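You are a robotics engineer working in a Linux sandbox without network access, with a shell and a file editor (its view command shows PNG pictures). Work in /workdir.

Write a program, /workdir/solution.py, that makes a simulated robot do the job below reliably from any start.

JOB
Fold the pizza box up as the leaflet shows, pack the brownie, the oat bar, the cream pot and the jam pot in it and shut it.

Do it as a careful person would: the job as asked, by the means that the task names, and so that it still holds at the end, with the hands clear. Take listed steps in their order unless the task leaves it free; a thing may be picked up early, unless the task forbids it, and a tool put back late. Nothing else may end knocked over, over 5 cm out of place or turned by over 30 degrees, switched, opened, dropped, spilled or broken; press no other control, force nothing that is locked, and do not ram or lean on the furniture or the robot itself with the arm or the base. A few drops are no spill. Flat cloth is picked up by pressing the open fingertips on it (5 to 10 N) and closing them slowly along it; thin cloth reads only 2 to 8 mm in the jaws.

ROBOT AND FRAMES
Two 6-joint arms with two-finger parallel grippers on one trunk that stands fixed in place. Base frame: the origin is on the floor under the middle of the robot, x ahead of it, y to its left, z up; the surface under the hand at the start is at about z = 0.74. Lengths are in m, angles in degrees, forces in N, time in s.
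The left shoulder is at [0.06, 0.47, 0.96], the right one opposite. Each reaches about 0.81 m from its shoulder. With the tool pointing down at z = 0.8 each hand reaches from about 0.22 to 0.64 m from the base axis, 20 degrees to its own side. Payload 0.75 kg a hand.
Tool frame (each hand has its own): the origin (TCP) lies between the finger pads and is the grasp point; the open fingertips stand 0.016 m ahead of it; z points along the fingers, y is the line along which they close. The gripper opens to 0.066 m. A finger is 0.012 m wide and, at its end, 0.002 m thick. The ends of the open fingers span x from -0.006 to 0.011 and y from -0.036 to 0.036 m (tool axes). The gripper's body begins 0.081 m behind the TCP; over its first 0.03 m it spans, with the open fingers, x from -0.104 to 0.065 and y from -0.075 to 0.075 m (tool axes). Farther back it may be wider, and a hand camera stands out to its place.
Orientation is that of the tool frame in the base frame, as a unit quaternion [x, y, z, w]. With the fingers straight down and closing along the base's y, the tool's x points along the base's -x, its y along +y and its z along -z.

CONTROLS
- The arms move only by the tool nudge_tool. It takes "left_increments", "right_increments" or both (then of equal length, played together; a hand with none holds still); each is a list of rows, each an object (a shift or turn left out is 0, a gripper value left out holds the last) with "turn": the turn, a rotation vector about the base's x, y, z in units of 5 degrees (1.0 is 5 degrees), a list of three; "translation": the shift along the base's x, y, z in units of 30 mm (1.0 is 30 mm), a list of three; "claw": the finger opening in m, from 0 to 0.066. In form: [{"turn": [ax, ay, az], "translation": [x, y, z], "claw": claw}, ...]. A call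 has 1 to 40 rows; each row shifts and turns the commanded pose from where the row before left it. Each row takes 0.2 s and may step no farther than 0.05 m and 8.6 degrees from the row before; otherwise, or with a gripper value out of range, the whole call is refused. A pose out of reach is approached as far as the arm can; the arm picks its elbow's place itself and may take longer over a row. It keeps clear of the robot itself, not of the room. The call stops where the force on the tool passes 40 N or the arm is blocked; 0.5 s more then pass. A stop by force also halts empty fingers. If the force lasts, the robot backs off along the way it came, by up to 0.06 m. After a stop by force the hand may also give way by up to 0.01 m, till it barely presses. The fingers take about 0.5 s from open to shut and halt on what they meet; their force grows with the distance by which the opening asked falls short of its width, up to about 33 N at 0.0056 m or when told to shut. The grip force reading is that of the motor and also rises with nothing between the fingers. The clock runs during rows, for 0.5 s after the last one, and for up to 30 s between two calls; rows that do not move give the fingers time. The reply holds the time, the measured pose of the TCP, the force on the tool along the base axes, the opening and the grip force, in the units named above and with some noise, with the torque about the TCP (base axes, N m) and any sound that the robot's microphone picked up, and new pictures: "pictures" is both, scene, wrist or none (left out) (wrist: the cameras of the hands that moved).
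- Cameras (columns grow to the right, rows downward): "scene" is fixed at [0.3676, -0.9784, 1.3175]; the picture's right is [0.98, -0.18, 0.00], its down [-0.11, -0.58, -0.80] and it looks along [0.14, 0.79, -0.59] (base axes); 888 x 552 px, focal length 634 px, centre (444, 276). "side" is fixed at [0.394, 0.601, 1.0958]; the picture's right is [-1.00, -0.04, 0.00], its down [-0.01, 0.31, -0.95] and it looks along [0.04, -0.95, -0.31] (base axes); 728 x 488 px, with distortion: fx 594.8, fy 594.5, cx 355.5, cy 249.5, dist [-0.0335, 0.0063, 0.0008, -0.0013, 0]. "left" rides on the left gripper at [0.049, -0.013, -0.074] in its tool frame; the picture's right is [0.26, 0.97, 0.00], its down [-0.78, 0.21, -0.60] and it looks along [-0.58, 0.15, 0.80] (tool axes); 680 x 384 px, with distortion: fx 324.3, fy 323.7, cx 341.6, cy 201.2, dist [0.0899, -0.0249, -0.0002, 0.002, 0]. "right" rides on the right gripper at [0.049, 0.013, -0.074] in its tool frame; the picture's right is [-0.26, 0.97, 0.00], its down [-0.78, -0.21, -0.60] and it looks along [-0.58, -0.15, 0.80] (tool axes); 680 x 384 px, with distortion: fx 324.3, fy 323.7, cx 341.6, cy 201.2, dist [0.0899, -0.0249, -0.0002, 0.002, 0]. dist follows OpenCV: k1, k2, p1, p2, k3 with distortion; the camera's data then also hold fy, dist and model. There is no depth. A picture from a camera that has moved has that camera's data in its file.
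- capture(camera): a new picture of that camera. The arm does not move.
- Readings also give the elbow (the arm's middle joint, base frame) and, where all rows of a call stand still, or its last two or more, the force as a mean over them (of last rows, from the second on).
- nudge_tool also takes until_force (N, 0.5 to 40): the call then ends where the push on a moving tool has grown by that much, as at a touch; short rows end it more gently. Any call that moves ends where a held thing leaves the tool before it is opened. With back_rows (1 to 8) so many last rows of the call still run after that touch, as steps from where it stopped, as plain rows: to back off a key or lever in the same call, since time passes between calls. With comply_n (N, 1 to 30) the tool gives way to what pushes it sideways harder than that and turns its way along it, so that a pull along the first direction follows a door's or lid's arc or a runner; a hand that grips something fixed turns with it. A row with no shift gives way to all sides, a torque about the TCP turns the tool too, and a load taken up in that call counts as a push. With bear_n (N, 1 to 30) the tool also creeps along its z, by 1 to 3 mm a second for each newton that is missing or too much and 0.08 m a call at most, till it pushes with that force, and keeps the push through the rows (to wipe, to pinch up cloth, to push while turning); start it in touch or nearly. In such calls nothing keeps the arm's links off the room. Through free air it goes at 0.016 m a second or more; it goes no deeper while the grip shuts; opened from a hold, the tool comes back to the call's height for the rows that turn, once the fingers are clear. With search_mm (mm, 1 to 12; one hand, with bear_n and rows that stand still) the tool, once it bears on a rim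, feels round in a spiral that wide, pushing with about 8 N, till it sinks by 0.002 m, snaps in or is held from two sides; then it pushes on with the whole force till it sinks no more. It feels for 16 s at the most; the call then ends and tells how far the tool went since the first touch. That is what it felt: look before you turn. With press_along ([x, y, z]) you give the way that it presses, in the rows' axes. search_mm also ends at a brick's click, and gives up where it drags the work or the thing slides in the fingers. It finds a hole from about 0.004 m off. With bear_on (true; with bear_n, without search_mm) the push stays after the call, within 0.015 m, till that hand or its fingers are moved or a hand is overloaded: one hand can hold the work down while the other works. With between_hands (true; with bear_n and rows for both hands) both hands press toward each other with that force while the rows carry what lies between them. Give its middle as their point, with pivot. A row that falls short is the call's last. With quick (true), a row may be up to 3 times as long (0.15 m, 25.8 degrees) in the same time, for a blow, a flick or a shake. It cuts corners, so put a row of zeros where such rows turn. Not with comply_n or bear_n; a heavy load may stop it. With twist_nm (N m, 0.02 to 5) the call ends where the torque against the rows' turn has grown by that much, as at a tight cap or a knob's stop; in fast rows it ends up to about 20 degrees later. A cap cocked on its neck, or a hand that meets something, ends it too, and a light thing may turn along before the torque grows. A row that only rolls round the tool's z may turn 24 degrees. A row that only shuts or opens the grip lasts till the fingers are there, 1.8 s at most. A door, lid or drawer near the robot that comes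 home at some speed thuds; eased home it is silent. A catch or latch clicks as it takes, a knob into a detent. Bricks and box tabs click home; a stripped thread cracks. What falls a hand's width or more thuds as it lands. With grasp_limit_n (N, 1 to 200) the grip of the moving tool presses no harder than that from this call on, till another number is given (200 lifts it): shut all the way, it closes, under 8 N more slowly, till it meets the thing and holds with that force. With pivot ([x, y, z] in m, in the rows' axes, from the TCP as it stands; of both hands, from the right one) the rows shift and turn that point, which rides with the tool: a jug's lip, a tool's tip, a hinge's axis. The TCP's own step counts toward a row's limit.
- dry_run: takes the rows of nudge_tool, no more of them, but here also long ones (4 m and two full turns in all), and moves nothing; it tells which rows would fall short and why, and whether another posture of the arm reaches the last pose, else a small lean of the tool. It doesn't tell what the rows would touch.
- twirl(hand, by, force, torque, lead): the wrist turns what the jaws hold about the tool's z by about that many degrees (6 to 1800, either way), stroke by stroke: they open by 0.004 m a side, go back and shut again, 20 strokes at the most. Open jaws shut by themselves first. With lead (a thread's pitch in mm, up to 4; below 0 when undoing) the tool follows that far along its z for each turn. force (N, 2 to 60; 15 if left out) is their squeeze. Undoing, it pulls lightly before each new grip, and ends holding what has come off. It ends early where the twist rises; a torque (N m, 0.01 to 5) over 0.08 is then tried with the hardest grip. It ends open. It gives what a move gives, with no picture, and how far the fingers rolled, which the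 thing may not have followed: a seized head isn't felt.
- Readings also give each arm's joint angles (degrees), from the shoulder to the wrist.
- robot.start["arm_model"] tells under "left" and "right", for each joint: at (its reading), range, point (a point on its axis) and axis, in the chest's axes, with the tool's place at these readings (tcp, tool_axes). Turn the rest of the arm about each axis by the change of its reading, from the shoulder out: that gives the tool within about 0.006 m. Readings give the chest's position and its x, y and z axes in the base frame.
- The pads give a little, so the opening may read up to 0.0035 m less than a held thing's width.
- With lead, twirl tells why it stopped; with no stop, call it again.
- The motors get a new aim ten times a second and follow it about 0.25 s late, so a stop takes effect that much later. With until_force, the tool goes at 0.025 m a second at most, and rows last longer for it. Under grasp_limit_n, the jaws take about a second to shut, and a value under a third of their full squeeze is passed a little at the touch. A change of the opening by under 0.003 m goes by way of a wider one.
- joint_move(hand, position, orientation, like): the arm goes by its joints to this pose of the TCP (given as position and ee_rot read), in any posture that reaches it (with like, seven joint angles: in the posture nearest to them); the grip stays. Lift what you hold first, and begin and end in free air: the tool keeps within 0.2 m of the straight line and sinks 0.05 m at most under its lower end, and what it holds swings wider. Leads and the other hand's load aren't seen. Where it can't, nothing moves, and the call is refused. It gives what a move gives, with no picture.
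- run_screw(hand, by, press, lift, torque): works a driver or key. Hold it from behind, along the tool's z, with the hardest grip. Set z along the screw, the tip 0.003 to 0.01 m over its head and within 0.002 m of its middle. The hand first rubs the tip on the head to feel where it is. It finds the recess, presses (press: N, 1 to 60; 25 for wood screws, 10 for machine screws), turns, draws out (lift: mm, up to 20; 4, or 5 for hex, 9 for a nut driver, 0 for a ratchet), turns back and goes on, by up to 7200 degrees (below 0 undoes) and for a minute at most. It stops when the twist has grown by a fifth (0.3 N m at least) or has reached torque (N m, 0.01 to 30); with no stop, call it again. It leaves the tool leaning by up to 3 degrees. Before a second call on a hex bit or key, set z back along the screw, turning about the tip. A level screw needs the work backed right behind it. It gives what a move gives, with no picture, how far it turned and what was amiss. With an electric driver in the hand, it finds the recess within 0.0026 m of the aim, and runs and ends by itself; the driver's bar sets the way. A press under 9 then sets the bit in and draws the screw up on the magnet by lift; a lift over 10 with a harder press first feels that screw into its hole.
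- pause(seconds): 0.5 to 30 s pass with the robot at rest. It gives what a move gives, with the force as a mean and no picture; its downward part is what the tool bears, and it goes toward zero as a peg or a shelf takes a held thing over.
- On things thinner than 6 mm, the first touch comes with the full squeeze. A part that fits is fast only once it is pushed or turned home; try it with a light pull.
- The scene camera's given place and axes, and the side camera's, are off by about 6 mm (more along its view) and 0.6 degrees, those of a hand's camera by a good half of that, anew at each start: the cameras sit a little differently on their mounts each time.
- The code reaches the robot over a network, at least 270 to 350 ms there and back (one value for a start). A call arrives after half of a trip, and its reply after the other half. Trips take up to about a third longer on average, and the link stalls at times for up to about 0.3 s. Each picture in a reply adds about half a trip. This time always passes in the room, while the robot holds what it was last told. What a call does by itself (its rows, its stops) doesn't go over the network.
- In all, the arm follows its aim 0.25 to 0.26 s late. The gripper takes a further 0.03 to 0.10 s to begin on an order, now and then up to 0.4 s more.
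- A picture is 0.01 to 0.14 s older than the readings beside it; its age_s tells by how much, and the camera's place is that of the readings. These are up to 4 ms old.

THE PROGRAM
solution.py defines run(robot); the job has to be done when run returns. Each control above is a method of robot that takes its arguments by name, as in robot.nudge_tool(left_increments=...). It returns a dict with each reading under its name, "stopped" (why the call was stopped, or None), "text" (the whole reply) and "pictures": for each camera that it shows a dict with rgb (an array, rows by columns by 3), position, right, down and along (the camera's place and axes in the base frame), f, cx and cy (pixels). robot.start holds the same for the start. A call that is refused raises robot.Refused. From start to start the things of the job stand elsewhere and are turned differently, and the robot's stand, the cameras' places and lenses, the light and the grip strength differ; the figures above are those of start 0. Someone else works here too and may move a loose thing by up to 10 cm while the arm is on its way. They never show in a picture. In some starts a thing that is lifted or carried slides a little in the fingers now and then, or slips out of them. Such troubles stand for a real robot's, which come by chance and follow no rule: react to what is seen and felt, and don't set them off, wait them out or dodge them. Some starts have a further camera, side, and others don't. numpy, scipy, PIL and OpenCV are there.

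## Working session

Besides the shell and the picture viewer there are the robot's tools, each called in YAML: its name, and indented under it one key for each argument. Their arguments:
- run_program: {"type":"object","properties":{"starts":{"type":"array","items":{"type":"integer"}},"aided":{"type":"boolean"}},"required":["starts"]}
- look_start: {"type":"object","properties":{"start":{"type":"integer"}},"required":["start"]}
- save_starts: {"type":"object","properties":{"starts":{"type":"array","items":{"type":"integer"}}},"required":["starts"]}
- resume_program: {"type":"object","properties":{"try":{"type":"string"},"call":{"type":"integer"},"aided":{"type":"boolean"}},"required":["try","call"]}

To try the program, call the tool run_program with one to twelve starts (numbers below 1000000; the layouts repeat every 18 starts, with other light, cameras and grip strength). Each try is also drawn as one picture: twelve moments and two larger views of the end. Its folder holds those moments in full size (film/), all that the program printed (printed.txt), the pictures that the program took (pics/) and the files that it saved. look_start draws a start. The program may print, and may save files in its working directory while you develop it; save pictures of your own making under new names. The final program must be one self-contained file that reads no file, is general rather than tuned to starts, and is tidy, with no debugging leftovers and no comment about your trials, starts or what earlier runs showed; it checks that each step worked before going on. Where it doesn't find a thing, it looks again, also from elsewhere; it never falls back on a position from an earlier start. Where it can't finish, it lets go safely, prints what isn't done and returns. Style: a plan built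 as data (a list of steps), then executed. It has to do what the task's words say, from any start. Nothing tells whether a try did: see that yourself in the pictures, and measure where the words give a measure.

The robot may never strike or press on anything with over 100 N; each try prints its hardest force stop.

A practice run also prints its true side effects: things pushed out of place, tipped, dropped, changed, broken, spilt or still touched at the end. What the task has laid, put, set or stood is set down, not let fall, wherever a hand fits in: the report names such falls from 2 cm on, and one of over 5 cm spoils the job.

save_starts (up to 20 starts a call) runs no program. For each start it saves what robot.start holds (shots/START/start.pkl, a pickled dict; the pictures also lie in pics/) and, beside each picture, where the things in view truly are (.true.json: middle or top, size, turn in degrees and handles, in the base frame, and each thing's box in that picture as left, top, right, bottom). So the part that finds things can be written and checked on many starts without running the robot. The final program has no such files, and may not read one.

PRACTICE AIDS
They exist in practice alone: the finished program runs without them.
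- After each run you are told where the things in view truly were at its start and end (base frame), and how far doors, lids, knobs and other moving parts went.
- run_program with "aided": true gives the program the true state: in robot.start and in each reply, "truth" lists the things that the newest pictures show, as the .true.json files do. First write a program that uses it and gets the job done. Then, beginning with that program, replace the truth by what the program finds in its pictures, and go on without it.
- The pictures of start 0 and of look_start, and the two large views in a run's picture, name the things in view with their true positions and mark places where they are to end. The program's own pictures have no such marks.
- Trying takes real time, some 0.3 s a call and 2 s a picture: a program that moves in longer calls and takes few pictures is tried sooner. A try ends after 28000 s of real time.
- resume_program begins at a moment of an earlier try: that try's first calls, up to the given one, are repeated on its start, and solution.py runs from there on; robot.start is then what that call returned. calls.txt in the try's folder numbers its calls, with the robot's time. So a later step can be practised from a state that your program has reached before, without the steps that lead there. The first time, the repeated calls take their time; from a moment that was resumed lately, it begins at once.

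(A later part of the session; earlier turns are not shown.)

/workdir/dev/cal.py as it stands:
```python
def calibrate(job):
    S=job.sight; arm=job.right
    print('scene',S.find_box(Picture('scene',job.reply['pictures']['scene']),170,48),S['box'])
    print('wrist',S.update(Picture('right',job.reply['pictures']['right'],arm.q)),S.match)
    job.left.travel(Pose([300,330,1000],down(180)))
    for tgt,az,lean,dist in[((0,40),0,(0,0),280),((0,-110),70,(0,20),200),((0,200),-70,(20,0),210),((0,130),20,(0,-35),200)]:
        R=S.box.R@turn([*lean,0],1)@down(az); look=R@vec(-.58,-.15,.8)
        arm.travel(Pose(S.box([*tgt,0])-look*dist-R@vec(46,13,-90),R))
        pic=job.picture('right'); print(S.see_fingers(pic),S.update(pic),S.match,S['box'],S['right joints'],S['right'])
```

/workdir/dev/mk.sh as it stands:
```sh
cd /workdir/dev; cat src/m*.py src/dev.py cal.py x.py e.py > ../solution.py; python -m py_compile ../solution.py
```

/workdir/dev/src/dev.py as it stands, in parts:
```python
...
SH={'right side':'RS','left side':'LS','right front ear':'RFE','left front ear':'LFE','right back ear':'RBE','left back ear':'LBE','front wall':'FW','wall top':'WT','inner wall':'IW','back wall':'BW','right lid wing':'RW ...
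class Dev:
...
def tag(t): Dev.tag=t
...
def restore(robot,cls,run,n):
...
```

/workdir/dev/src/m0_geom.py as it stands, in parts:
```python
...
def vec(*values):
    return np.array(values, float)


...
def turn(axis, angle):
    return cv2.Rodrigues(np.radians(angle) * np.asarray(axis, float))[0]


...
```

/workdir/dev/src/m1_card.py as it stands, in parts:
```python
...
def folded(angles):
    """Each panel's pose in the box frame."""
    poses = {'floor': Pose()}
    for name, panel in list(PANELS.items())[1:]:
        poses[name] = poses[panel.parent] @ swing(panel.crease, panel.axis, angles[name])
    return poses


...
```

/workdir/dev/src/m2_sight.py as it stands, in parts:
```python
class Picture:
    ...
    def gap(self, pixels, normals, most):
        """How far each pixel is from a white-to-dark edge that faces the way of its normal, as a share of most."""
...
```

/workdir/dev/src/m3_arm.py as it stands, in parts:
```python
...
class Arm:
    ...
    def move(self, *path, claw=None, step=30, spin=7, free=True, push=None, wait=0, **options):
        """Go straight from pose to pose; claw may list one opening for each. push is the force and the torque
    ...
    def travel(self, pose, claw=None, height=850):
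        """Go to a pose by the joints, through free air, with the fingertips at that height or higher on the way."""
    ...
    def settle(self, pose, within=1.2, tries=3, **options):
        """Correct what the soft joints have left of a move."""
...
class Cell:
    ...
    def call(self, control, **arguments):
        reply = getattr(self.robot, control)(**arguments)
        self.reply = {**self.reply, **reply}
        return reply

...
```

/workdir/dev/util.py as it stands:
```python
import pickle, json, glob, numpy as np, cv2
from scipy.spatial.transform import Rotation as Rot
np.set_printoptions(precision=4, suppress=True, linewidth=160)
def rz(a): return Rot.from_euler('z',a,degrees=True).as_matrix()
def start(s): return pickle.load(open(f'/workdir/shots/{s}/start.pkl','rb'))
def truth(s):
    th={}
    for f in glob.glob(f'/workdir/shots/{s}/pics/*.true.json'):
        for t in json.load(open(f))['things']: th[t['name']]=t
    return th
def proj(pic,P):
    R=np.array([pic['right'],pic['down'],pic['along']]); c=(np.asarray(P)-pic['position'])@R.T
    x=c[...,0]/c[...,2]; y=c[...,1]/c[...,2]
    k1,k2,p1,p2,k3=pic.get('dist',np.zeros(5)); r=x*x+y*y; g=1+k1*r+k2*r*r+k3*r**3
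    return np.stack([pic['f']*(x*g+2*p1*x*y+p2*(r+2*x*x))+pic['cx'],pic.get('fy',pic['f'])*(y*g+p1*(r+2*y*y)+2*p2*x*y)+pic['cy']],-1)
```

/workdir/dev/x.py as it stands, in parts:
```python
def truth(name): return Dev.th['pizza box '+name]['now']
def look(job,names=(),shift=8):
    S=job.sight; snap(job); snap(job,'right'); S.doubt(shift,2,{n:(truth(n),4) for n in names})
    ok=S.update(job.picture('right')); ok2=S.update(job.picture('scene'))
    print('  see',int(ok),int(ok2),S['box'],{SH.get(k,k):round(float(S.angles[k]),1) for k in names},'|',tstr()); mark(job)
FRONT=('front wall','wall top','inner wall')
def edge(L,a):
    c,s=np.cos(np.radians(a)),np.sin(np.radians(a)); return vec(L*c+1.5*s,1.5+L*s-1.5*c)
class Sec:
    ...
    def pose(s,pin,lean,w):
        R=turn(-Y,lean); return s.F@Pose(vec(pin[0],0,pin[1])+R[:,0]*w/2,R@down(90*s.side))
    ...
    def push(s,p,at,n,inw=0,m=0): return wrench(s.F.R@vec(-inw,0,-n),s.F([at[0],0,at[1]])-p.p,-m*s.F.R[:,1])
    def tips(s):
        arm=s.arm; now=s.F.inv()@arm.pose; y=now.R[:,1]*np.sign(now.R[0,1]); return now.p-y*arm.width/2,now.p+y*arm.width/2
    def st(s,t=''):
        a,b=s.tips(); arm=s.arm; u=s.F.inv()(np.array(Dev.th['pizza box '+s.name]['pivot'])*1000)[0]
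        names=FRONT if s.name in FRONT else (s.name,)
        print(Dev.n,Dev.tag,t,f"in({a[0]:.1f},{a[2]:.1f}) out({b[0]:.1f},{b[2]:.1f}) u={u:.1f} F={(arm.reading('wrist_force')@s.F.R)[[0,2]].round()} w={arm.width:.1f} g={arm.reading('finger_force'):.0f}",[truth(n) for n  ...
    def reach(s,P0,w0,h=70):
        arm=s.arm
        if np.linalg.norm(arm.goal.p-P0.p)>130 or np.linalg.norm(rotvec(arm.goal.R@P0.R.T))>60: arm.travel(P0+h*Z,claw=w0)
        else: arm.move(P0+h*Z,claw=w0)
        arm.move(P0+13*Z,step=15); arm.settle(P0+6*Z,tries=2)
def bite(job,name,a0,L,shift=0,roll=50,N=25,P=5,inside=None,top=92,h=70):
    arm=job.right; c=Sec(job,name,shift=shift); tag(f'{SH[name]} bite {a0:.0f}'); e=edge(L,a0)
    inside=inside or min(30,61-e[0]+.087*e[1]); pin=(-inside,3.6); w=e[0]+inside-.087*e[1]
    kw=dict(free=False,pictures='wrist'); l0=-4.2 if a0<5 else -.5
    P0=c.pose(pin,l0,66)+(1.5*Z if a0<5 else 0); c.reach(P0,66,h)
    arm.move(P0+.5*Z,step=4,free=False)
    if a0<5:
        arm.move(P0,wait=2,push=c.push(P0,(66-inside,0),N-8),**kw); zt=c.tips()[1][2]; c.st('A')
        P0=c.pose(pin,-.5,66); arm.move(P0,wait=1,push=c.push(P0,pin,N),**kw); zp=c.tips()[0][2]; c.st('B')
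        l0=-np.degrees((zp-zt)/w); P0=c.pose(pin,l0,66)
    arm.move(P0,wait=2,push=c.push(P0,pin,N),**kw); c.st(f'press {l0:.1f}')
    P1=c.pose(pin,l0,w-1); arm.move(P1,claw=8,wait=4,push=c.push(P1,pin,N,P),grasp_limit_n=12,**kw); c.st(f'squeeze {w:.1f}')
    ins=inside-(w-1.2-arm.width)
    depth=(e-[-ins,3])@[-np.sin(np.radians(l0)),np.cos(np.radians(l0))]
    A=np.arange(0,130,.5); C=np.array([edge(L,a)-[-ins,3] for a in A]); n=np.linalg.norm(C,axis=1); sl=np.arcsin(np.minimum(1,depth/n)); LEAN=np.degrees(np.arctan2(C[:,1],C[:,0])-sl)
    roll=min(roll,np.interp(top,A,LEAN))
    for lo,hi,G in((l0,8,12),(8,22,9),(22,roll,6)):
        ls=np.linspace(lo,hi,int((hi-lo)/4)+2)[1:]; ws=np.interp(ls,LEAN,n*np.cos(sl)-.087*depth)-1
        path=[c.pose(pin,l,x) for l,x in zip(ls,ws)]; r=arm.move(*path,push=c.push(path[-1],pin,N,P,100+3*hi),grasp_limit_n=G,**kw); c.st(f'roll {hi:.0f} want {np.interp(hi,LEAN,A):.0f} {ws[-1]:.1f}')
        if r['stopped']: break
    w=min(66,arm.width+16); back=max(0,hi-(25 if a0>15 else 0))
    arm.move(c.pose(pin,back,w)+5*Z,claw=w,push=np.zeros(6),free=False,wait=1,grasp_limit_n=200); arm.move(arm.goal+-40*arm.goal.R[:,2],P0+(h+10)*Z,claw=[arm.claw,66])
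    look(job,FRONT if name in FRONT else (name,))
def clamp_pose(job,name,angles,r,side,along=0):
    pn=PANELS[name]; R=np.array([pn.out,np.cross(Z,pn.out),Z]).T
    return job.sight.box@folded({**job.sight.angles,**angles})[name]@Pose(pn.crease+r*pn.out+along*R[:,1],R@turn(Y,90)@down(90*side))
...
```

```bash
cd /workdir/dev; python3 - <<'E'
s=open('x.py').read()
i=s.index('def bite('); j=s.index('def clamp_pose')
new='''def gap(L,a,ins,lean):
    """opening at which the outer finger touches the flap"""
    R=np.radians(lean); ax,up=vec(np.cos(R),np.sin(R)),vec(-np.sin(R),np.cos(R))
    pts=np.array([edge(r,a) for r in np.linspace(0,L,60)])-[-ins,3]; d=pts@up; ok=d>=min(0,d.max())
    return (pts@ax-.087*d)[ok].max()
def bite(job,name,a0,L,to,shift=0,roll=42,N=25,P=5,inside=None,h=70,hold=0,over=0):
    arm=job.right; c=Sec(job,name,shift=shift,leans=(0,roll)); tag(f'{SH[name]} bite {a0:.0f}'); e=edge(L,a0)
    inside=inside or min(32,61-e[0]+.087*e[1]); pin=(-inside,3.6); w=e[0]+inside-.087*e[1]
    kw=dict(free=False,pictures='wrist'); l0=-4.2 if a0<5 else -.5
    P0=c.pose(pin,l0,66)+(1.5*Z if a0<5 else 0); c.reach(P0,66,h)
    arm.move(P0+.5*Z,step=4,free=False)
    if a0<5:
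        arm.move(P0,wait=2,push=c.push(P0,(66-inside,0),N-8),**kw); zt=c.tips()[1][2]; c.st('A')
        P0=c.pose(pin,-.5,66); arm.move(P0,wait=1,push=c.push(P0,pin,N),**kw); zp=c.tips()[0][2]; c.st('B')
        l0=-np.degrees((zp-zt)/w); P0=c.pose(pin,l0,66)
    arm.move(P0,wait=2,push=c.push(P0,pin,N),**kw); c.st(f'press {l0:.1f}')
    P1=c.pose(pin,l0,w-1); arm.move(P1,claw=8,wait=4,push=c.push(P1,pin,N,P),grasp_limit_n=12,**kw); c.st(f'squeeze {w:.1f}')
    ins=inside-(w-1.2-arm.width)
    depth=(e-[-ins,3])@[-np.sin(np.radians(l0)),np.cos(np.radians(l0))]
    A=np.arange(0,130,.5); C=np.array([edge(L,a)-[-ins,3] for a in A]); n=np.linalg.norm(C,axis=1); sl=np.arcsin(np.minimum(1,depth/n)); LEAN=np.degrees(np.arctan2(C[:,1],C[:,0])-sl)
    roll=min(roll,np.interp(to,A,LEAN))
    for lo,hi,G in((l0,8,12),(8,22,9),(22,roll,6)):
        ls=np.linspace(lo,hi,int((hi-lo)/4)+2)[1:]; ws=np.interp(ls,LEAN,n*np.cos(sl)-.087*depth)-1
        path=[c.pose(pin,l,x) for l,x in zip(ls,ws)]; r=arm.move(*path,push=c.push(path[-1],pin,N,P,100+3*hi),grasp_limit_n=G,**kw); c.st(f'roll {hi:.0f} want {np.interp(hi,LEAN,A):.0f} {ws[-1]:.1f}')
        if r['stopped']: break
    if a0>15 and not r['stopped']:
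        w1=gap(L,to,ins,hi)-over
        if arm.width-w1>3.3:
            ws=np.linspace(arm.width,w1,int((arm.width-w1)/3.3)+1)[1:]
            for part in np.array_split(ws,min(2,len(ws))):
                path=[c.pose(pin,hi,x) for x in part]; arm.move(*path,claw=np.maximum(0,part-2.5),push=c.push(path[-1],pin,N,2,200),wait=1,grasp_limit_n=25,**kw); c.st(f'close {part[-1]:.1f}')
        if hold: job.call('pause',seconds=hold)
        w2=min(66,gap(L,.62*(to-13.5),ins,hi)+8); ws=np.linspace(arm.width,w2,int((w2-arm.width)/5)+1)[1:]
        arm.move(*[c.pose(pin,hi,x) for x in ws],claw=ws,push=c.push(arm.goal,pin,10),free=False,grasp_limit_n=200)
        arm.move(arm.goal+4*Z,push=np.zeros(6),**kw); c.st('open')
        arm.move(arm.goal+45*turn(-c.F.R[:,1],hi/2)@Z,P0+(h+10)*Z,claw=[arm.claw,66])
    else:
        w=min(66,arm.width+16)
        arm.move(c.pose(pin,hi,w)+5*Z,claw=w,push=np.zeros(6),free=False,wait=1,grasp_limit_n=200); arm.move(arm.goal+-40*arm.goal.R[:,2],P0+(h+10)*Z,claw=[arm.claw,66])
    look(job,FRONT if name in FRONT else (name,))
'''
open('x.py','w').write(s[:i]+new+s[j:])
E
cat > e.py <<'E'
def main(robot):
    job=restore(robot,Cell,'035',305); Dev.loud=False
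    bite(job,'front wall',0,44.6,66,inside=4,roll=45)
    bite(job,'front wall',truth('front wall'),44.6,93,hold=8,h=90)
E
sh mk.sh
```

```text
(no output)
```

resume_program:
  try: "035_start0"
  call: 305
  aided: true

```text
start 0: the program ran to its end; ended at 722 s after 36 calls; force stops 0; side effects: none; picture: runs/036_start0/film.png
truly, at the start (base frame, m): pizza box middle [0.462, -0.25, 0.741], turned 169.0 degrees; brownie middle [0.557, 0.09, 0.757], turned -98.0 degrees; pizza box inside top [0.462, -0.252, 0.743], turned 169.0 degrees; oat bar middle [0.535, 0.0, 0.755], turned -15.0 degrees; cream pot middle [0.449, 0.113, 0.755], turned -102.0 degrees; jam pot middle [0.431, 0.025, 0.755], turned -102.0 degrees; pizza box right side middle [0.356, -0.23, 0.741], turned to 0.0 degrees (shut 90.0, open 0.0); pizza box right front ear middle [0.378, -0.116, 0.741], turned to -0.0 degrees (shut 90.0, open 0.0); pizza box front wall middle [0.484, -0.139, 0.741], turned to -0.0 degrees (shut 90.0, open 0.0); pizza box wall top middle [0.488, -0.114, 0.741], turned to 0.0 degrees (shut 90.0, open 0.0); pizza box right back ear middle [0.335, -0.34, 0.741], turned to 0.0 degrees (shut 90.0, open 0.0); pizza box back wall middle [0.441, -0.361, 0.741], turned to -0.0 degrees (shut 90.0, open 0.0); pizza box inner wall middle [0.493, -0.09, 0.741], turned to 0.0 degrees (shut 90.0, open 0.0); snack tray middle [0.494, 0.057, 0.742], turned -102.0 degrees; pizza box left side middle [0.569, -0.27, 0.741], turned to 0.0 degrees (shut 90.0, open 0.0); pizza box left front ear middle [0.59, -0.157, 0.741], turned to -0.0 degrees (shut 90.0, open 0.0)
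truly, at the end (base frame, m): pizza box middle [0.431, -0.31, 0.741], turned 171.0 degrees; brownie middle [0.557, 0.09, 0.757], turned -98.0 degrees; pizza box inside top [0.431, -0.312, 0.743], turned 171.0 degrees; oat bar middle [0.535, 0.0, 0.755], turned -15.0 degrees; cream pot middle [0.449, 0.113, 0.755], turned -102.0 degrees; jam pot middle [0.431, 0.025, 0.755], turned -102.0 degrees; pizza box inner wall middle [0.447, -0.209, 0.802], turned to 0.3 degrees (shut 90.0, open 0.0); pizza box wall top middle [0.449, -0.197, 0.78], turned to 61.5 degrees (shut 90.0, open 0.0); pizza box front wall middle [0.447, -0.208, 0.759], turned to 55.6 degrees (shut 90.0, open 0.0); pizza box left front ear middle [0.512, -0.229, 0.77], turned to 79.8 degrees (shut 90.0, open 0.0); pizza box right front ear middle [0.381, -0.208, 0.768], turned to 78.9 degrees (shut 90.0, open 0.0); pizza box left side middle [0.523, -0.325, 0.762], turned to 73.9 degrees (shut 90.0, open 0.0); pizza box right side middle [0.341, -0.296, 0.763], turned to 77.1 degrees (shut 90.0, open 0.0); pizza box left back ear middle [0.486, -0.414, 0.769], turned to 75.5 degrees (shut 90.0, open 0.0); pizza box right back ear middle [0.35, -0.393, 0.768], turned to 75.6 degrees (shut 90.0, open 0.0); pizza box back wall middle [0.414, -0.422, 0.741], turned to 0.0 degrees (shut 90.0, open 0.0)
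truly, parts that move: pizza box right side turns from 90 (shut) to 0 (open) degrees: 0 at the start, 0 to 81.8 on the way, 77.1 at the end; pizza box right front ear turns from 90 (shut) to 0 (open) degrees: -0 at the start, -0 to 133.7 on the way, 78.9 at the end; pizza box front wall turns from 90 (shut) to 0 (open) degrees: -0 at the start, -0.2 to 97.2 on the way, 55.6 at the end; pizza box wall top turns from 90 (shut) to 0 (open) degrees: 0 at the start, 0 to 127.3 on the way, 61.5 at the end; pizza box right back ear turns from 90 (shut) to 0 (open) degrees: 0 at the start, 0 to 76 on the way, 75.6 at the end; pizza box back wall turns from 90 (shut) to 0 (open) degrees: -0 at the start, -0.1 to 6.6 on the way, 0 at the end; pizza box inner wall turns from 90 (shut) to 0 (open) degrees: 0 at the start, 0 to 11.1 on the way, 0.3 at the end; pizza box left side turns from 90 (shut) to 0 (open) degrees: 0 at the start, 0 to 76.2 on the way, 73.9 at the end
311 FW bite 0 A in(-2.6,5.5) out(62.8,0.7) u=-0.0 F=[ 3. 20.] w=65.5 g=0 [0.2, 72.3, 1.2]
312 FW bite 0 B in(-3.5,3.9) out(61.6,3.3) u=-1.1 F=[11. 16.] w=65.1 g=0 [0.2, 72.2, 1.2]
313 FW bite 0 press -3.7 in(-3.5,4.5) out(61.9,0.9) u=-1.1 F=[-8. 23.] w=65.5 g=0 [0.2, 72.2, 1.2]
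314 FW bite 0 squeeze 48.6 in(-4.2,3.9) out(49.3,0.9) u=-3.3 F=[13. 16.] w=53.6 g=7 [0.3, 72.1, 1.2]
315 FW bite 0 roll 8 want 14 53.3 in(-3.2,3.2) out(41.2,8.9) u=-2.3 F=[11. 18.] w=44.8 g=10 [12.9, 87.8, 1.4]
316 FW bite 0 roll 22 want 31 52.1 in(-3.6,4.0) out(37.3,20.0) u=-3.4 F=[11. 17.] w=44.0 g=8 [27.5, 87.9, 1.4]
317 FW bite 0 roll 45 want 58 48.9 in(-4.0,5.7) out(24.7,34.0) u=-6.5 F=[ 6. 25.] w=40.3 g=6 [48.4, 91.2, 1.4]
  see 1 1 [ 432.4 -307.   740.3  171.6] {'FW': 22.1, 'WT': 73.5, 'IW': 2.0} | FW=22 IW=2 LBE=76 LFE=80 LS=74 RBE=76 RFE=75 RS=79 WT=73 box=[ 432. -308.] 171.0 tilt=0
MARK 323  t=686
329 FW bite 22 press -0.5 in(-22.2,3.4) out(42.9,2.7) u=-0.5 F=[ 9. 28.] w=65.1 g=0 [22.4, 72.5, 1.5]
330 FW bite 22 squeeze 61.0 in(-23.7,3.6) out(35.9,3.4) u=-2.6 F=[12. 17.] w=59.6 g=10 [24.2, 73.4, 1.5]
331 FW bite 22 roll 8 want 35 58.2 in(-24.4,3.6) out(32.3,11.5) u=-3.6 F=[10. 17.] w=57.3 g=9 [37.2, 73.4, 1.5]
332 FW bite 22 roll 22 want 56 54.0 in(-24.4,3.9) out(24.4,23.3) u=-3.6 F=[ 9. 17.] w=52.5 g=5 [59.0, 73.4, 1.5]
333 FW bite 22 roll 42 want 85 45.5 in(-24.1,4.5) out(5.0,30.3) u=-4.7 F=[ 5. 22.] w=38.9 g=5 [95.2, 58.5, 0.4]
336 FW bite 22 open in(-21.6,5.4) out(27.3,49.5) u=-3.6 F=[-0. -4.] w=65.9 g=0 [55.6, 61.5, 0.3]
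  see 1 1 [ 431.5 -310.5  740.3  171.4] {'FW': 54.9, 'WT': 61.4, 'IW': 1.2} | FW=56 LBE=76 LFE=80 LS=74 RBE=76 RFE=79 RS=77 WT=62 box=[ 431. -310.] 171.0 tilt=0
MARK 341  t=720
```

```bash
cd /workdir/dev; python3 v.py 36 2 680 332:r 333:r 336:r 339:r 338:s:200,150,560,400 
```

```text
(no output)
```

View /workdir/dev/a.png

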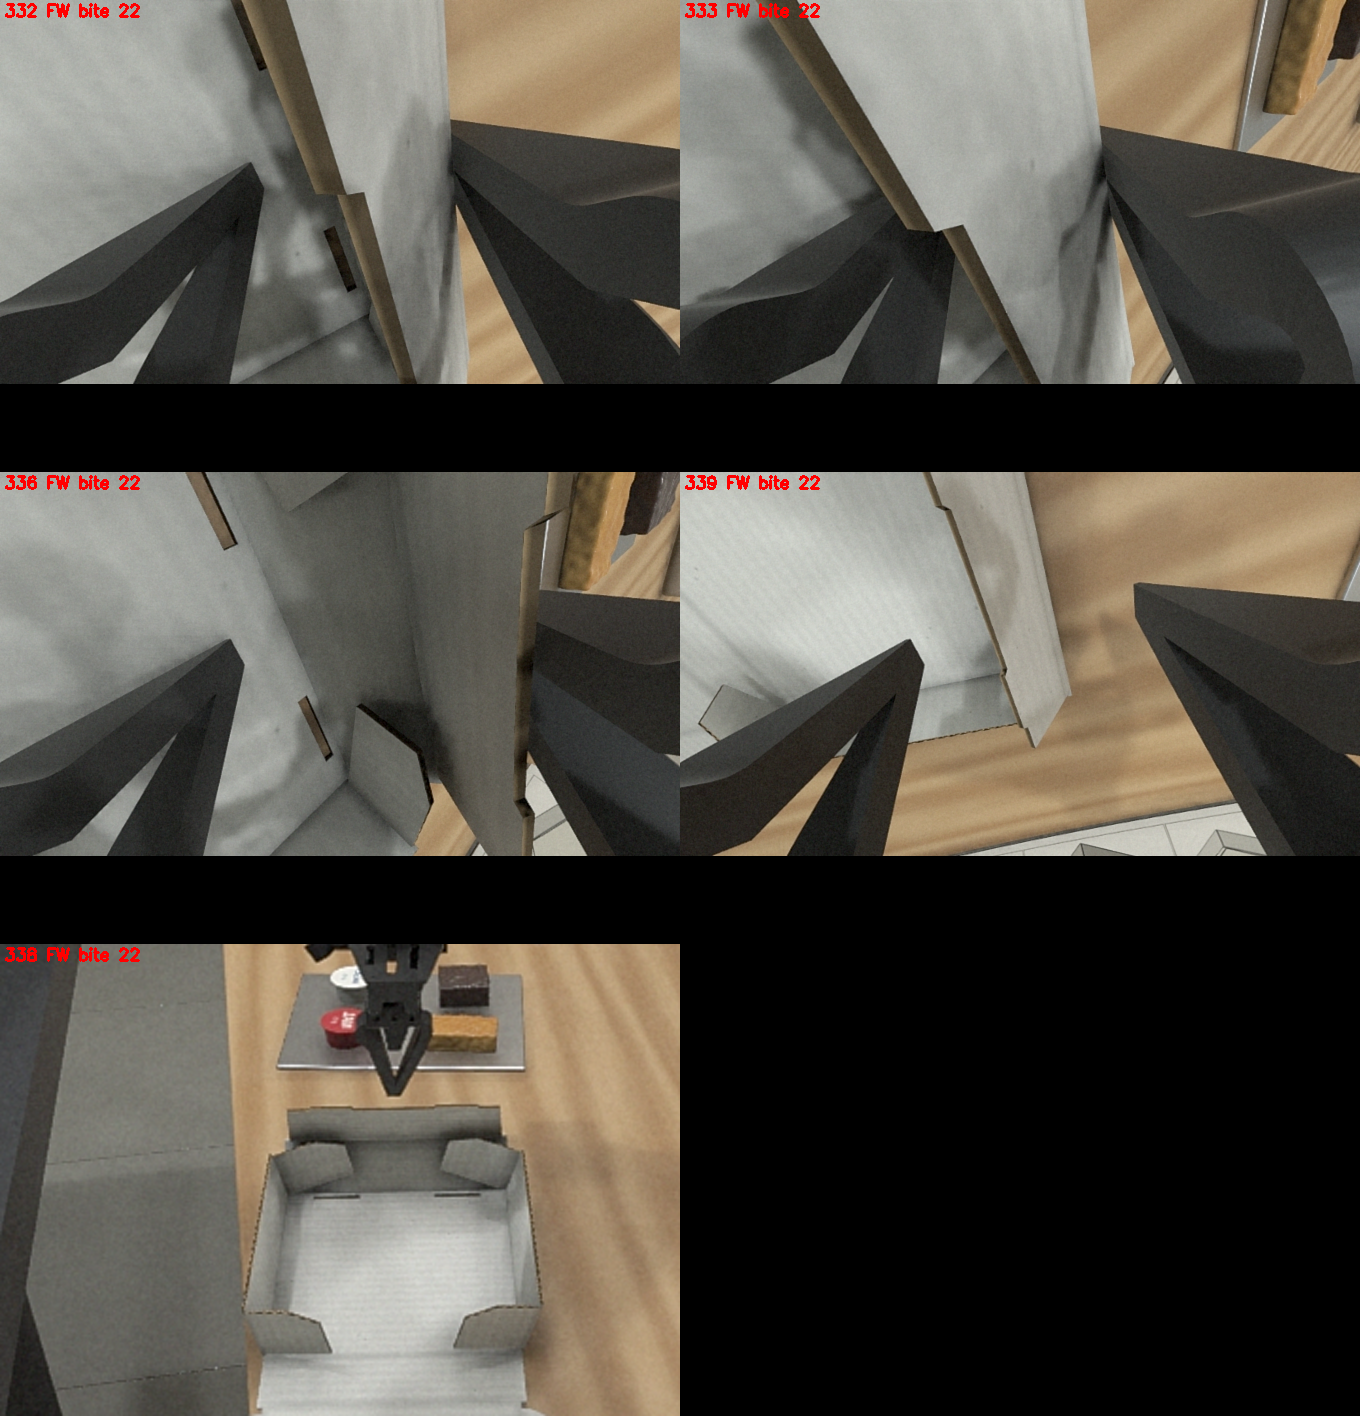

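```bash
cd /workdir/dev; cat >> x.py <<'E'
def sect(S,names=FRONT):
    """hook edge in the FW section"""
    p=folded(S.angles)['inner wall']([0,-182.3,0]); return vec(-p[1]-91.5,p[2])
def rollin(job):
    S=job.sight; arm=job.right; c=Sec(job,'front wall',leans=(0,25)); tag('rollin'); kw=dict(free=False,pictures='wrist')
    e=sect(S); print('edge',e)
    a=e+[12,5]; P0=c.pose(a,25,66); arm.move(P0+30*Z,claw=66); arm.settle(P0)
    b=vec(-37,46)
    for part in np.array_split(np.linspace(0,1,13)[1:],3):
        arm.move(*[c.pose(a+(b-a)*t+[0,3*np.sin(np.pi*t)],25*min(1,2-2*t),66) for t in part],**kw); c.st(f'sweep {part[-1]:.1f}')
    P=c.pose((-35,33),0,66); arm.move(P,step=4,push=c.push(P,(-35,33),8),**kw); c.st('down')
    ws=np.linspace(66,38,8)[1:]; arm.move(*[c.pose((-35,33),0,w) for w in ws],claw=ws,wait=1,**kw); c.st('close')
    for tip in[(-30,28),(-24,24),(-18,21),(-12,20)]:
        w=1-tip[0]; P=c.pose(tip,0,w); arm.move(P,claw=w-2,step=3,wait=2,push=c.push(P,tip,6),**kw); c.st(f'{tip}')
    r=arm.move(c.pose((-9,20),0,10),claw=0,wait=4,push=np.zeros(6),**kw); c.st('squeeze'); print(r['text'][-400:])
    arm.move(arm.goal,claw=40,wait=3,**kw); c.st('open'); arm.move(arm.goal+90*Z,claw=[66]); look(job,FRONT+('left side','right side','left front ear','right front ear'))
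E
cat > e.py <<'E'
def main(robot):
    job=restore(robot,Cell,'036',341); Dev.loud=False
    rollin(job)
E
sh mk.sh
```

```text
(no output)
```

resume_program:
  try: "036_start0"
  call: 341
  aided: true

```text
start 0: the program ran to its end; ended at 753 s after 20 calls; force stops 0; side effects: none; picture: runs/037_start0/film.png
truly, at the start (base frame, m): pizza box middle [0.462, -0.25, 0.741], turned 169.0 degrees; brownie middle [0.557, 0.09, 0.757], turned -98.0 degrees; pizza box inside top [0.462, -0.252, 0.743], turned 169.0 degrees; oat bar middle [0.535, 0.0, 0.755], turned -15.0 degrees; cream pot middle [0.449, 0.113, 0.755], turned -102.0 degrees; jam pot middle [0.431, 0.025, 0.755], turned -102.0 degrees; pizza box right side middle [0.356, -0.23, 0.741], turned to 0.0 degrees (shut 90.0, open 0.0); pizza box right front ear middle [0.378, -0.116, 0.741], turned to -0.0 degrees (shut 90.0, open 0.0); pizza box front wall middle [0.484, -0.139, 0.741], turned to -0.0 degrees (shut 90.0, open 0.0); pizza box wall top middle [0.488, -0.114, 0.741], turned to 0.0 degrees (shut 90.0, open 0.0); pizza box right back ear middle [0.335, -0.34, 0.741], turned to 0.0 degrees (shut 90.0, open 0.0); pizza box back wall middle [0.441, -0.361, 0.741], turned to -0.0 degrees (shut 90.0, open 0.0); pizza box inner wall middle [0.493, -0.09, 0.741], turned to 0.0 degrees (shut 90.0, open 0.0); snack tray middle [0.494, 0.057, 0.742], turned -102.0 degrees; pizza box left side middle [0.569, -0.27, 0.741], turned to 0.0 degrees (shut 90.0, open 0.0); pizza box left front ear middle [0.59, -0.157, 0.741], turned to -0.0 degrees (shut 90.0, open 0.0)
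truly, at the end (base frame, m): pizza box middle [0.423, -0.355, 0.741], turned 172.0 degrees; brownie middle [0.557, 0.09, 0.757], turned -98.0 degrees; pizza box inside top [0.422, -0.356, 0.743], turned 172.0 degrees; oat bar middle [0.535, 0.0, 0.755], turned -15.0 degrees; cream pot middle [0.449, 0.113, 0.755], turned -102.0 degrees; jam pot middle [0.431, 0.025, 0.755], turned -102.0 degrees; pizza box inner wall middle [0.437, -0.258, 0.799], turned to 0.9 degrees (shut 90.0, open 0.0); pizza box wall top middle [0.439, -0.242, 0.78], turned to 72.9 degrees (shut 90.0, open 0.0); pizza box front wall middle [0.438, -0.252, 0.759], turned to 55.5 degrees (shut 90.0, open 0.0); pizza box left front ear middle [0.499, -0.273, 0.767], turned to 80.8 degrees (shut 90.0, open 0.0); pizza box right front ear middle [0.375, -0.256, 0.765], turned to 83.8 degrees (shut 90.0, open 0.0); pizza box left side middle [0.512, -0.368, 0.763], turned to 80.2 degrees (shut 90.0, open 0.0); pizza box right side middle [0.335, -0.342, 0.763], turned to 84.7 degrees (shut 90.0, open 0.0); pizza box left back ear middle [0.475, -0.458, 0.767], turned to 75.2 degrees (shut 90.0, open 0.0); pizza box right back ear middle [0.345, -0.439, 0.765], turned to 75.4 degrees (shut 90.0, open 0.0); pizza box back wall middle [0.406, -0.467, 0.742], turned to 0.0 degrees (shut 90.0, open 0.0)
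truly, parts that move: pizza box right side turns from 90 (shut) to 0 (open) degrees: 0 at the start, 0 to 91.2 on the way, 84.7 at the end; pizza box right front ear turns from 90 (shut) to 0 (open) degrees: -0 at the start, -0 to 133.7 on the way, 83.8 at the end; pizza box front wall turns from 90 (shut) to 0 (open) degrees: -0 at the start, -0 to 97.2 on the way, 55.5 at the end; pizza box wall top turns from 90 (shut) to 0 (open) degrees: 0 at the start, 0 to 98.6 on the way, 72.9 at the end; pizza box right back ear turns from 90 (shut) to 0 (open) degrees: 0 at the start, 0 to 75.8 on the way, 75.4 at the end; pizza box back wall turns from 90 (shut) to 0 (open) degrees: -0 at the start, -3.1 to 0.1 on the way, 0 at the end; pizza box inner wall turns from 90 (shut) to 0 (open) degrees: 0 at the start, 0 to 8.6 on the way, 0.9 at the end; pizza box left side turns from 90 (shut) to 0 (open) degrees: 0 at the start, 0 to 92 on the way, 80.2 at the end
edge [ 4.2 79.8]
346 rollin sweep 0.3 in(-2.2,71.7) out(57.3,98.9) u=0.0 F=[ 5. -1.] w=65.5 g=0 [56.6, 75.5, 0.6]
347 rollin sweep 0.7 in(-17.6,64.5) out(45.0,83.6) u=-2.8 F=[-3.  2.] w=65.5 g=0 [66.1, 81.3, 1.8]
348 rollin sweep 1.0 in(-36.3,51.6) out(29.6,52.4) u=-2.8 F=[-5.  6.] w=65.9 g=0 [83.3, 85.4, 4.4]
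349 rollin down in(-37.0,42.9) out(28.9,42.7) u=-2.8 F=[-9. 23.] w=65.9 g=1 [83.8, 94.6, 7.0]
350 rollin close in(-30.9,43.1) out(9.4,43.6) u=3.4 F=[ 9. 11.] w=40.3 g=8 [83.5, 93.7, 8.6]
351 rollin (-30, 28) in(-26.9,43.5) out(5.7,44.2) u=1.3 F=[-6. 26.] w=32.6 g=13 [83.3, 94.8, 7.2]
352 rollin (-24, 24) in(-23.0,44.0) out(4.8,44.4) u=0.5 F=[-12.  30.] w=27.8 g=16 [84.1, 95.3, 6.0]
353 rollin (-18, 21) in(-16.4,44.3) out(6.5,44.8) u=1.9 F=[-11.  32.] w=22.9 g=19 [83.6, 96.1, 5.7]
354 rollin (-12, 20) in(-9.6,45.1) out(6.7,45.5) u=1.9 F=[-9. 32.] w=16.3 g=17 [83.4, 97.0, 4.6]
355 rollin squeeze in(5.6,45.8) out(5.6,45.8) u=2.1 F=[-5. 24.] w=0.0 g=26 [82.7, 98.6, 0.3]
_torque: [0.04, 0.26, 0.01]
right_gripper_width: 0.0
right_finger_force: 25.7
right_joint angles: [33.4, 34.2, 0.0, 91.4, -1.7, 52.1, 41.7]
right_elbow: [0.2419, -0.3501, 1.175]
right joints allow a turn about the tool's z of: [130.0, -210.0]
chest position: [-0.0003, -0.0001, 0.9599]
chest axes: [[1.0, 0.0, 0.0004], [0.0, 1.0, -0.0002], [-0.0004, 0.0002, 1.0]]
stops so far: 4, the hardest at 44 N
356 rollin open in(-9.4,45.7) out(29.8,47.4) u=-6.0 F=[ 1. 25.] w=39.2 g=0 [82.7, 98.5, 0.7]
  see 0 1 [ 423.1 -353.5  740.3  172. ] {'FW': 55.3, 'WT': 72.7, 'IW': 0.7, 'LS': 79.5, 'RS': 84.1, 'LFE': 80.8, 'RFE': 83.8} | FW=56 IW=1 LBE=75 LFE=81 LS=80 RBE=75 RFE=84 RS=85 WT=73 box=[ 423. -355.] 172.0 tilt=0
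MARK 361  t=750
```

```bash
cd /workdir/dev; python3 v.py 37 2 680 347:r 348:r 349:r 351:r; python3 - <<'E'
import pickle,glob
log=pickle.load(open(glob.glob('/workdir/runs/037*/log.pkl')[0],'rb'))
for e in log:
    if e[3] in (348,349,350,351):
        print(e[3],[(t['name'][10:],t.get('now',t.get('tilt'))) for t in e[1]['truth'] if 'pizza' in t['name']], e[1]['text'].split('\n')[0:2])
E
```

```text
348 [('', 0), ('inside', None), ('wall top', 85.4), ('inner wall', 4.4), ('front wall', 83.3), ('left front ear', 116.9), ('right front ear', 109.6), ('left side', 83.1), ('right side', 84.5), ('left back ear', 75.4), ('right back ear', 75.6), ('back wall', 0.0)] ['clock: 732.5', 'left_position: [0.3016, 0.3323, 1.0252]']
349 [('', 0), ('inside', None), ('wall top', 94.6), ('inner wall', 7.0), ('front wall', 83.8), ('left front ear', 116.3), ('right front ear', 105.8), ('left side', 92.0), ('right side', 91.2), ('left back ear', 75.4), ('right back ear', 75.6), ('back wall', 0.0)] ['clock: 734.2', 'left_position: [0.3016, 0.3323, 1.0252]']
350 [('', 0), ('inside', None), ('inner wall', 8.6), ('wall top', 93.7), ('front wall', 83.5), ('left front ear', 115.3), ('right front ear', 102.8), ('left side', 92.0), ('right side', 90.9), ('left back ear', 75.4), ('right back ear', 75.6), ('back wall', 0.0)] ['clock: 736.8', 'left_position: [0.3016, 0.3323, 1.0252]']
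351 [('', 0), ('inside', None), ('inner wall', 7.2), ('wall top', 94.8), ('front wall', 83.3), ('left front ear', 114.7), ('right front ear', 101.2), ('left side', 92.0), ('right side', 90.8), ('left back ear', 75.4), ('right back ear', 75.5), ('back wall', 0.0)] ['clock: 738.6', 'left_position: [0.3016, 0.3323, 1.0252]']
```

View /workdir/dev/a.png

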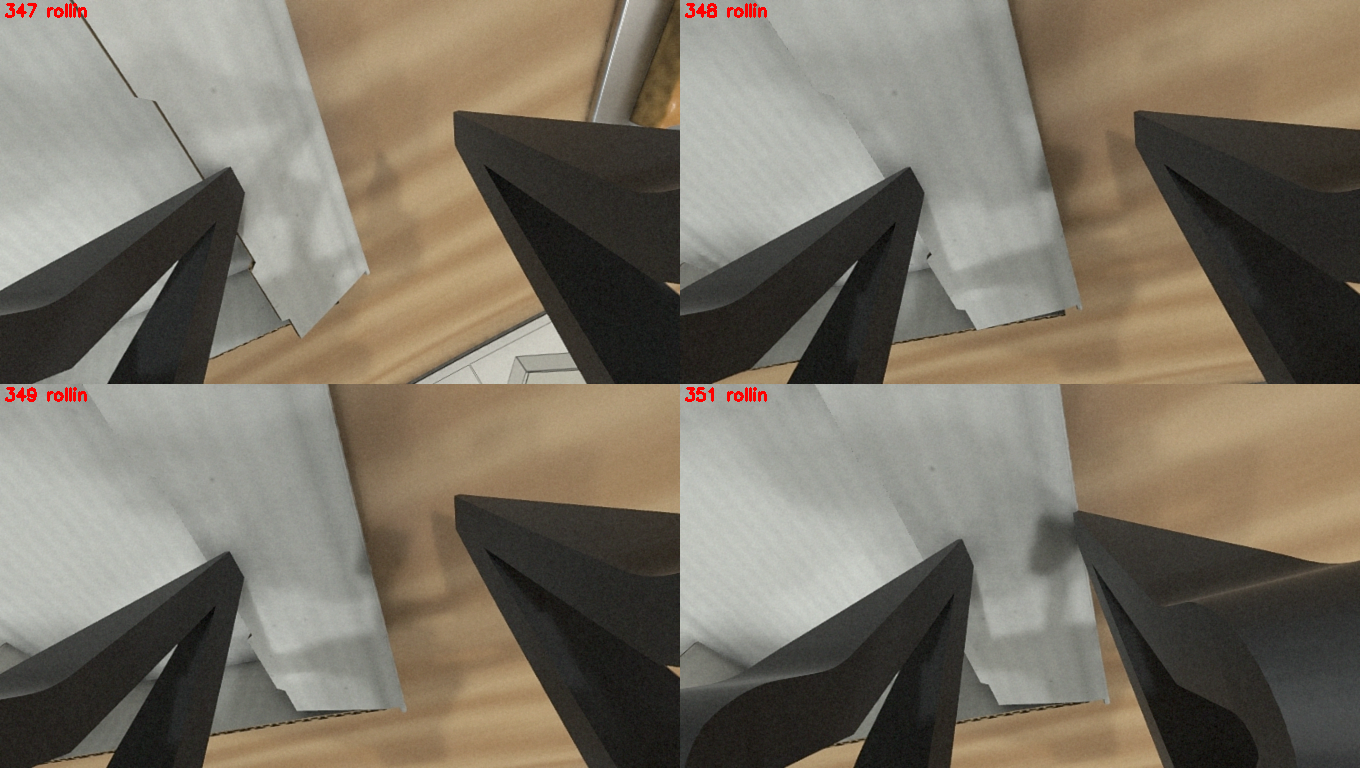

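```bash
cd /workdir/dev; python3 - <<'E'
s=open('x.py').read()
s=s.replace("names=FRONT if s.name in FRONT else (s.name,)","names=FRONT+(('left side','right side','left front ear','right front ear') if s.name=='front wall' else ()) if s.name in FRONT else (s.name,)")
i=s.index('def rollin(')
s=s[:i]+'''def rollin(job,r=24):
    S=job.sight; arm=job.right; c=Sec(job,'front wall',leans=(0,25)); tag('rollin'); kw=dict(free=False,pictures='wrist')
    p=folded(S.angles)['inner wall']([0,-134.6-r,0]); a=vec(-p[1]-91.5,p[2])+[3,3]; print('spot',a)
    P0=c.pose(a,0,66); arm.travel(P0+45*Z,claw=66); arm.move(P0+8*Z); arm.settle(P0+2*Z)
    b=vec(-r-7,47)
    for part in np.array_split(np.linspace(0,1,13)[1:],3):
        path=[c.pose(a+(b-a)*t+[0,3*np.sin(np.pi*t)],0,66) for t in part]; arm.move(*path,push=c.push(path[-1],b,4+4*part[-1],3),**kw); c.st(f'sweep {part[-1]:.1f}')
    P=c.pose((-r-7,39),0,66); arm.move(P,step=3,wait=1,push=c.push(P,b,12),**kw); c.st('down')
    P=c.pose((-r-6,33),0,66); arm.move(P,step=3,wait=1,**kw); c.st('down')
    if c.tips()[0][2]<39:
        ws=np.linspace(66,r+8,8)[1:]; arm.move(*[c.pose((-r-6,33),0,w) for w in ws],claw=ws,wait=1,**kw); c.st('close')
        for tip in[(-26,29),(-22,26),(-17,24),(-12,22)]:
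            w=1-tip[0]; P=c.pose(tip,0,w); arm.move(P,claw=w-2,step=3,wait=2,push=c.push(P,tip,6),**kw); c.st(f'{tip}')
        r=arm.move(c.pose((-9,20),0,10),claw=0,wait=4,push=np.zeros(6),**kw); c.st('squeeze'); print([l for l in r['text'].split('\\n') if not l.startswith(('left','right','chest'))])
        arm.move(arm.goal,claw=40,wait=3,**kw); c.st('open')
    arm.move(arm.goal+90*Z,claw=[arm.claw],step=10); arm.move(arm.goal,claw=66); look(job,FRONT+('left side','right side','left front ear','right front ear'))
'''
open('x.py','w').write(s)
E
cat > e.py <<'E'
def main(robot):
    job=restore(robot,Cell,'037',361); Dev.loud=False
    rollin(job)
E
sh mk.sh
```

```text
(no output)
```

resume_program:
  try: "037_start0"
  call: 361
  aided: true

```text
start 0: the program ran to its end; ended at 771 s after 14 calls; force stops 0; side effects: none; picture: runs/038_start0/film.png
truly, at the start (base frame, m): pizza box middle [0.462, -0.25, 0.741], turned 169.0 degrees; brownie middle [0.557, 0.09, 0.757], turned -98.0 degrees; pizza box inside top [0.462, -0.252, 0.743], turned 169.0 degrees; oat bar middle [0.535, 0.0, 0.755], turned -15.0 degrees; cream pot middle [0.449, 0.113, 0.755], turned -102.0 degrees; jam pot middle [0.431, 0.025, 0.755], turned -102.0 degrees; pizza box right side middle [0.356, -0.23, 0.741], turned to 0.0 degrees (shut 90.0, open 0.0); pizza box right front ear middle [0.378, -0.116, 0.741], turned to -0.0 degrees (shut 90.0, open 0.0); pizza box front wall middle [0.484, -0.139, 0.741], turned to -0.0 degrees (shut 90.0, open 0.0); pizza box wall top middle [0.488, -0.114, 0.741], turned to 0.0 degrees (shut 90.0, open 0.0); pizza box right back ear middle [0.335, -0.34, 0.741], turned to 0.0 degrees (shut 90.0, open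 0.0); pizza box back wall middle [0.441, -0.361, 0.741], turned to -0.0 degrees (shut 90.0, open 0.0); pizza box inner wall middle [0.493, -0.09, 0.741], turned to 0.0 degrees (shut 90.0, open 0.0); snack tray middle [0.494, 0.057, 0.742], turned -102.0 degrees; pizza box left side middle [0.569, -0.27, 0.741], turned to 0.0 degrees (shut 90.0, open 0.0); pizza box left front ear middle [0.59, -0.157, 0.741], turned to -0.0 degrees (shut 90.0, open 0.0)
truly, at the end (base frame, m): pizza box middle [0.418, -0.384, 0.741], turned 172.0 degrees; brownie middle [0.557, 0.09, 0.757], turned -98.0 degrees; pizza box inside top [0.418, -0.385, 0.743], turned 172.0 degrees; oat bar middle [0.535, 0.0, 0.755], turned -15.0 degrees; cream pot middle [0.449, 0.113, 0.755], turned -102.0 degrees; jam pot middle [0.431, 0.025, 0.755], turned -102.0 degrees; pizza box inner wall middle [0.433, -0.286, 0.799], turned to 1.5 degrees (shut 90.0, open 0.0); pizza box wall top middle [0.435, -0.271, 0.78], turned to 72.9 degrees (shut 90.0, open 0.0); pizza box front wall middle [0.434, -0.281, 0.759], turned to 55.5 degrees (shut 90.0, open 0.0); pizza box left front ear middle [0.495, -0.301, 0.767], turned to 80.8 degrees (shut 90.0, open 0.0); pizza box right front ear middle [0.371, -0.284, 0.765], turned to 83.8 degrees (shut 90.0, open 0.0); pizza box left side middle [0.508, -0.397, 0.763], turned to 80.2 degrees (shut 90.0, open 0.0); pizza box right side middle [0.331, -0.371, 0.763], turned to 84.7 degrees (shut 90.0, open 0.0); pizza box left back ear middle [0.471, -0.487, 0.767], turned to 75.2 degrees (shut 90.0, open 0.0); pizza box right back ear middle [0.34, -0.467, 0.765], turned to 75.4 degrees (shut 90.0, open 0.0); pizza box back wall middle [0.402, -0.496, 0.741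], turned to 0.0 degrees (shut 90.0, open 0.0)
truly, parts that move: pizza box right side turns from 90 (shut) to 0 (open) degrees: 0 at the start, 0 to 91.2 on the way, 84.7 at the end; pizza box right front ear turns from 90 (shut) to 0 (open) degrees: -0 at the start, -0 to 109.6 on the way, 83.8 at the end; pizza box front wall turns from 90 (shut) to 0 (open) degrees: -0 at the start, -0 to 91.2 on the way, 55.5 at the end; pizza box wall top turns from 90 (shut) to 0 (open) degrees: 0 at the start, 0 to 98.6 on the way, 72.9 at the end; pizza box right back ear turns from 90 (shut) to 0 (open) degrees: 0 at the start, 0 to 75.6 on the way, 75.4 at the end; pizza box back wall turns from 90 (shut) to 0 (open) degrees: -0 at the start, -3.1 to 0.1 on the way, 0 at the end; pizza box inner wall turns from 90 (shut) to 0 (open) degrees: 0 at the start, 0 to 8.6 on the way, 1.5 at the end; pizza box left side turns from 90 (shut) to 0 (open) degrees: 0 at the start, 0 to 92 on the way, 80.2 at the end
spot [13.8 59.6]
365 rollin sweep 0.3 in(-6.2,51.5) out(59.7,50.6) u=-8.3 F=[6. 0.] w=65.9 g=0 [62.9, 89.2, 2.0, 79.7, 84.0, 88.1, 84.9]
366 rollin sweep 0.7 in(-20.2,49.7) out(45.7,48.8) u=-8.3 F=[6. 3.] w=65.9 g=0 [78.8, 88.8, 2.0, 82.7, 84.9, 109.5, 100.4]
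367 rollin sweep 1.0 in(-32.1,45.3) out(33.4,44.9) u=-10.4 F=[8. 5.] w=65.5 g=0 [91.2, 89.6, 2.2, 91.0, 89.8, 125.4, 103.8]
368 rollin down in(-32.1,44.7) out(33.8,44.5) u=-10.4 F=[-1. 25.] w=65.9 g=0 [91.1, 90.1, 3.2, 91.8, 90.1, 125.7, 103.7]
369 rollin down in(-32.1,44.4) out(33.8,44.2) u=-10.4 F=[-6. 35.] w=65.9 g=0 [90.9, 90.5, 3.1, 91.8, 90.1, 125.4, 103.4]
  see 1 1 [ 418.8 -383.6  740.3  172. ] {'FW': 55.6, 'WT': 72.5, 'IW': 1.5, 'LS': 79.6, 'RS': 84.1, 'LFE': 80.8, 'RFE': 83.8} | FW=56 IW=2 LBE=75 LFE=81 LS=80 RBE=75 RFE=84 RS=85 WT=73 box=[ 418. -384.] 172.0 tilt=0
MARK 375  t=769
```

```bash
cd /workdir/dev; cat > e.py <<'E'
def main(robot):
    job=restore(robot,Cell,'017',9); Dev.loud=False
    for n in('right side','left side'):
        bite(job,n,0,43.3,66)
        if truth(n)>15: bite(job,n,truth(n),43.3,156,hold=8,over=1)
E
sh mk.sh
```

```text
(no output)
```

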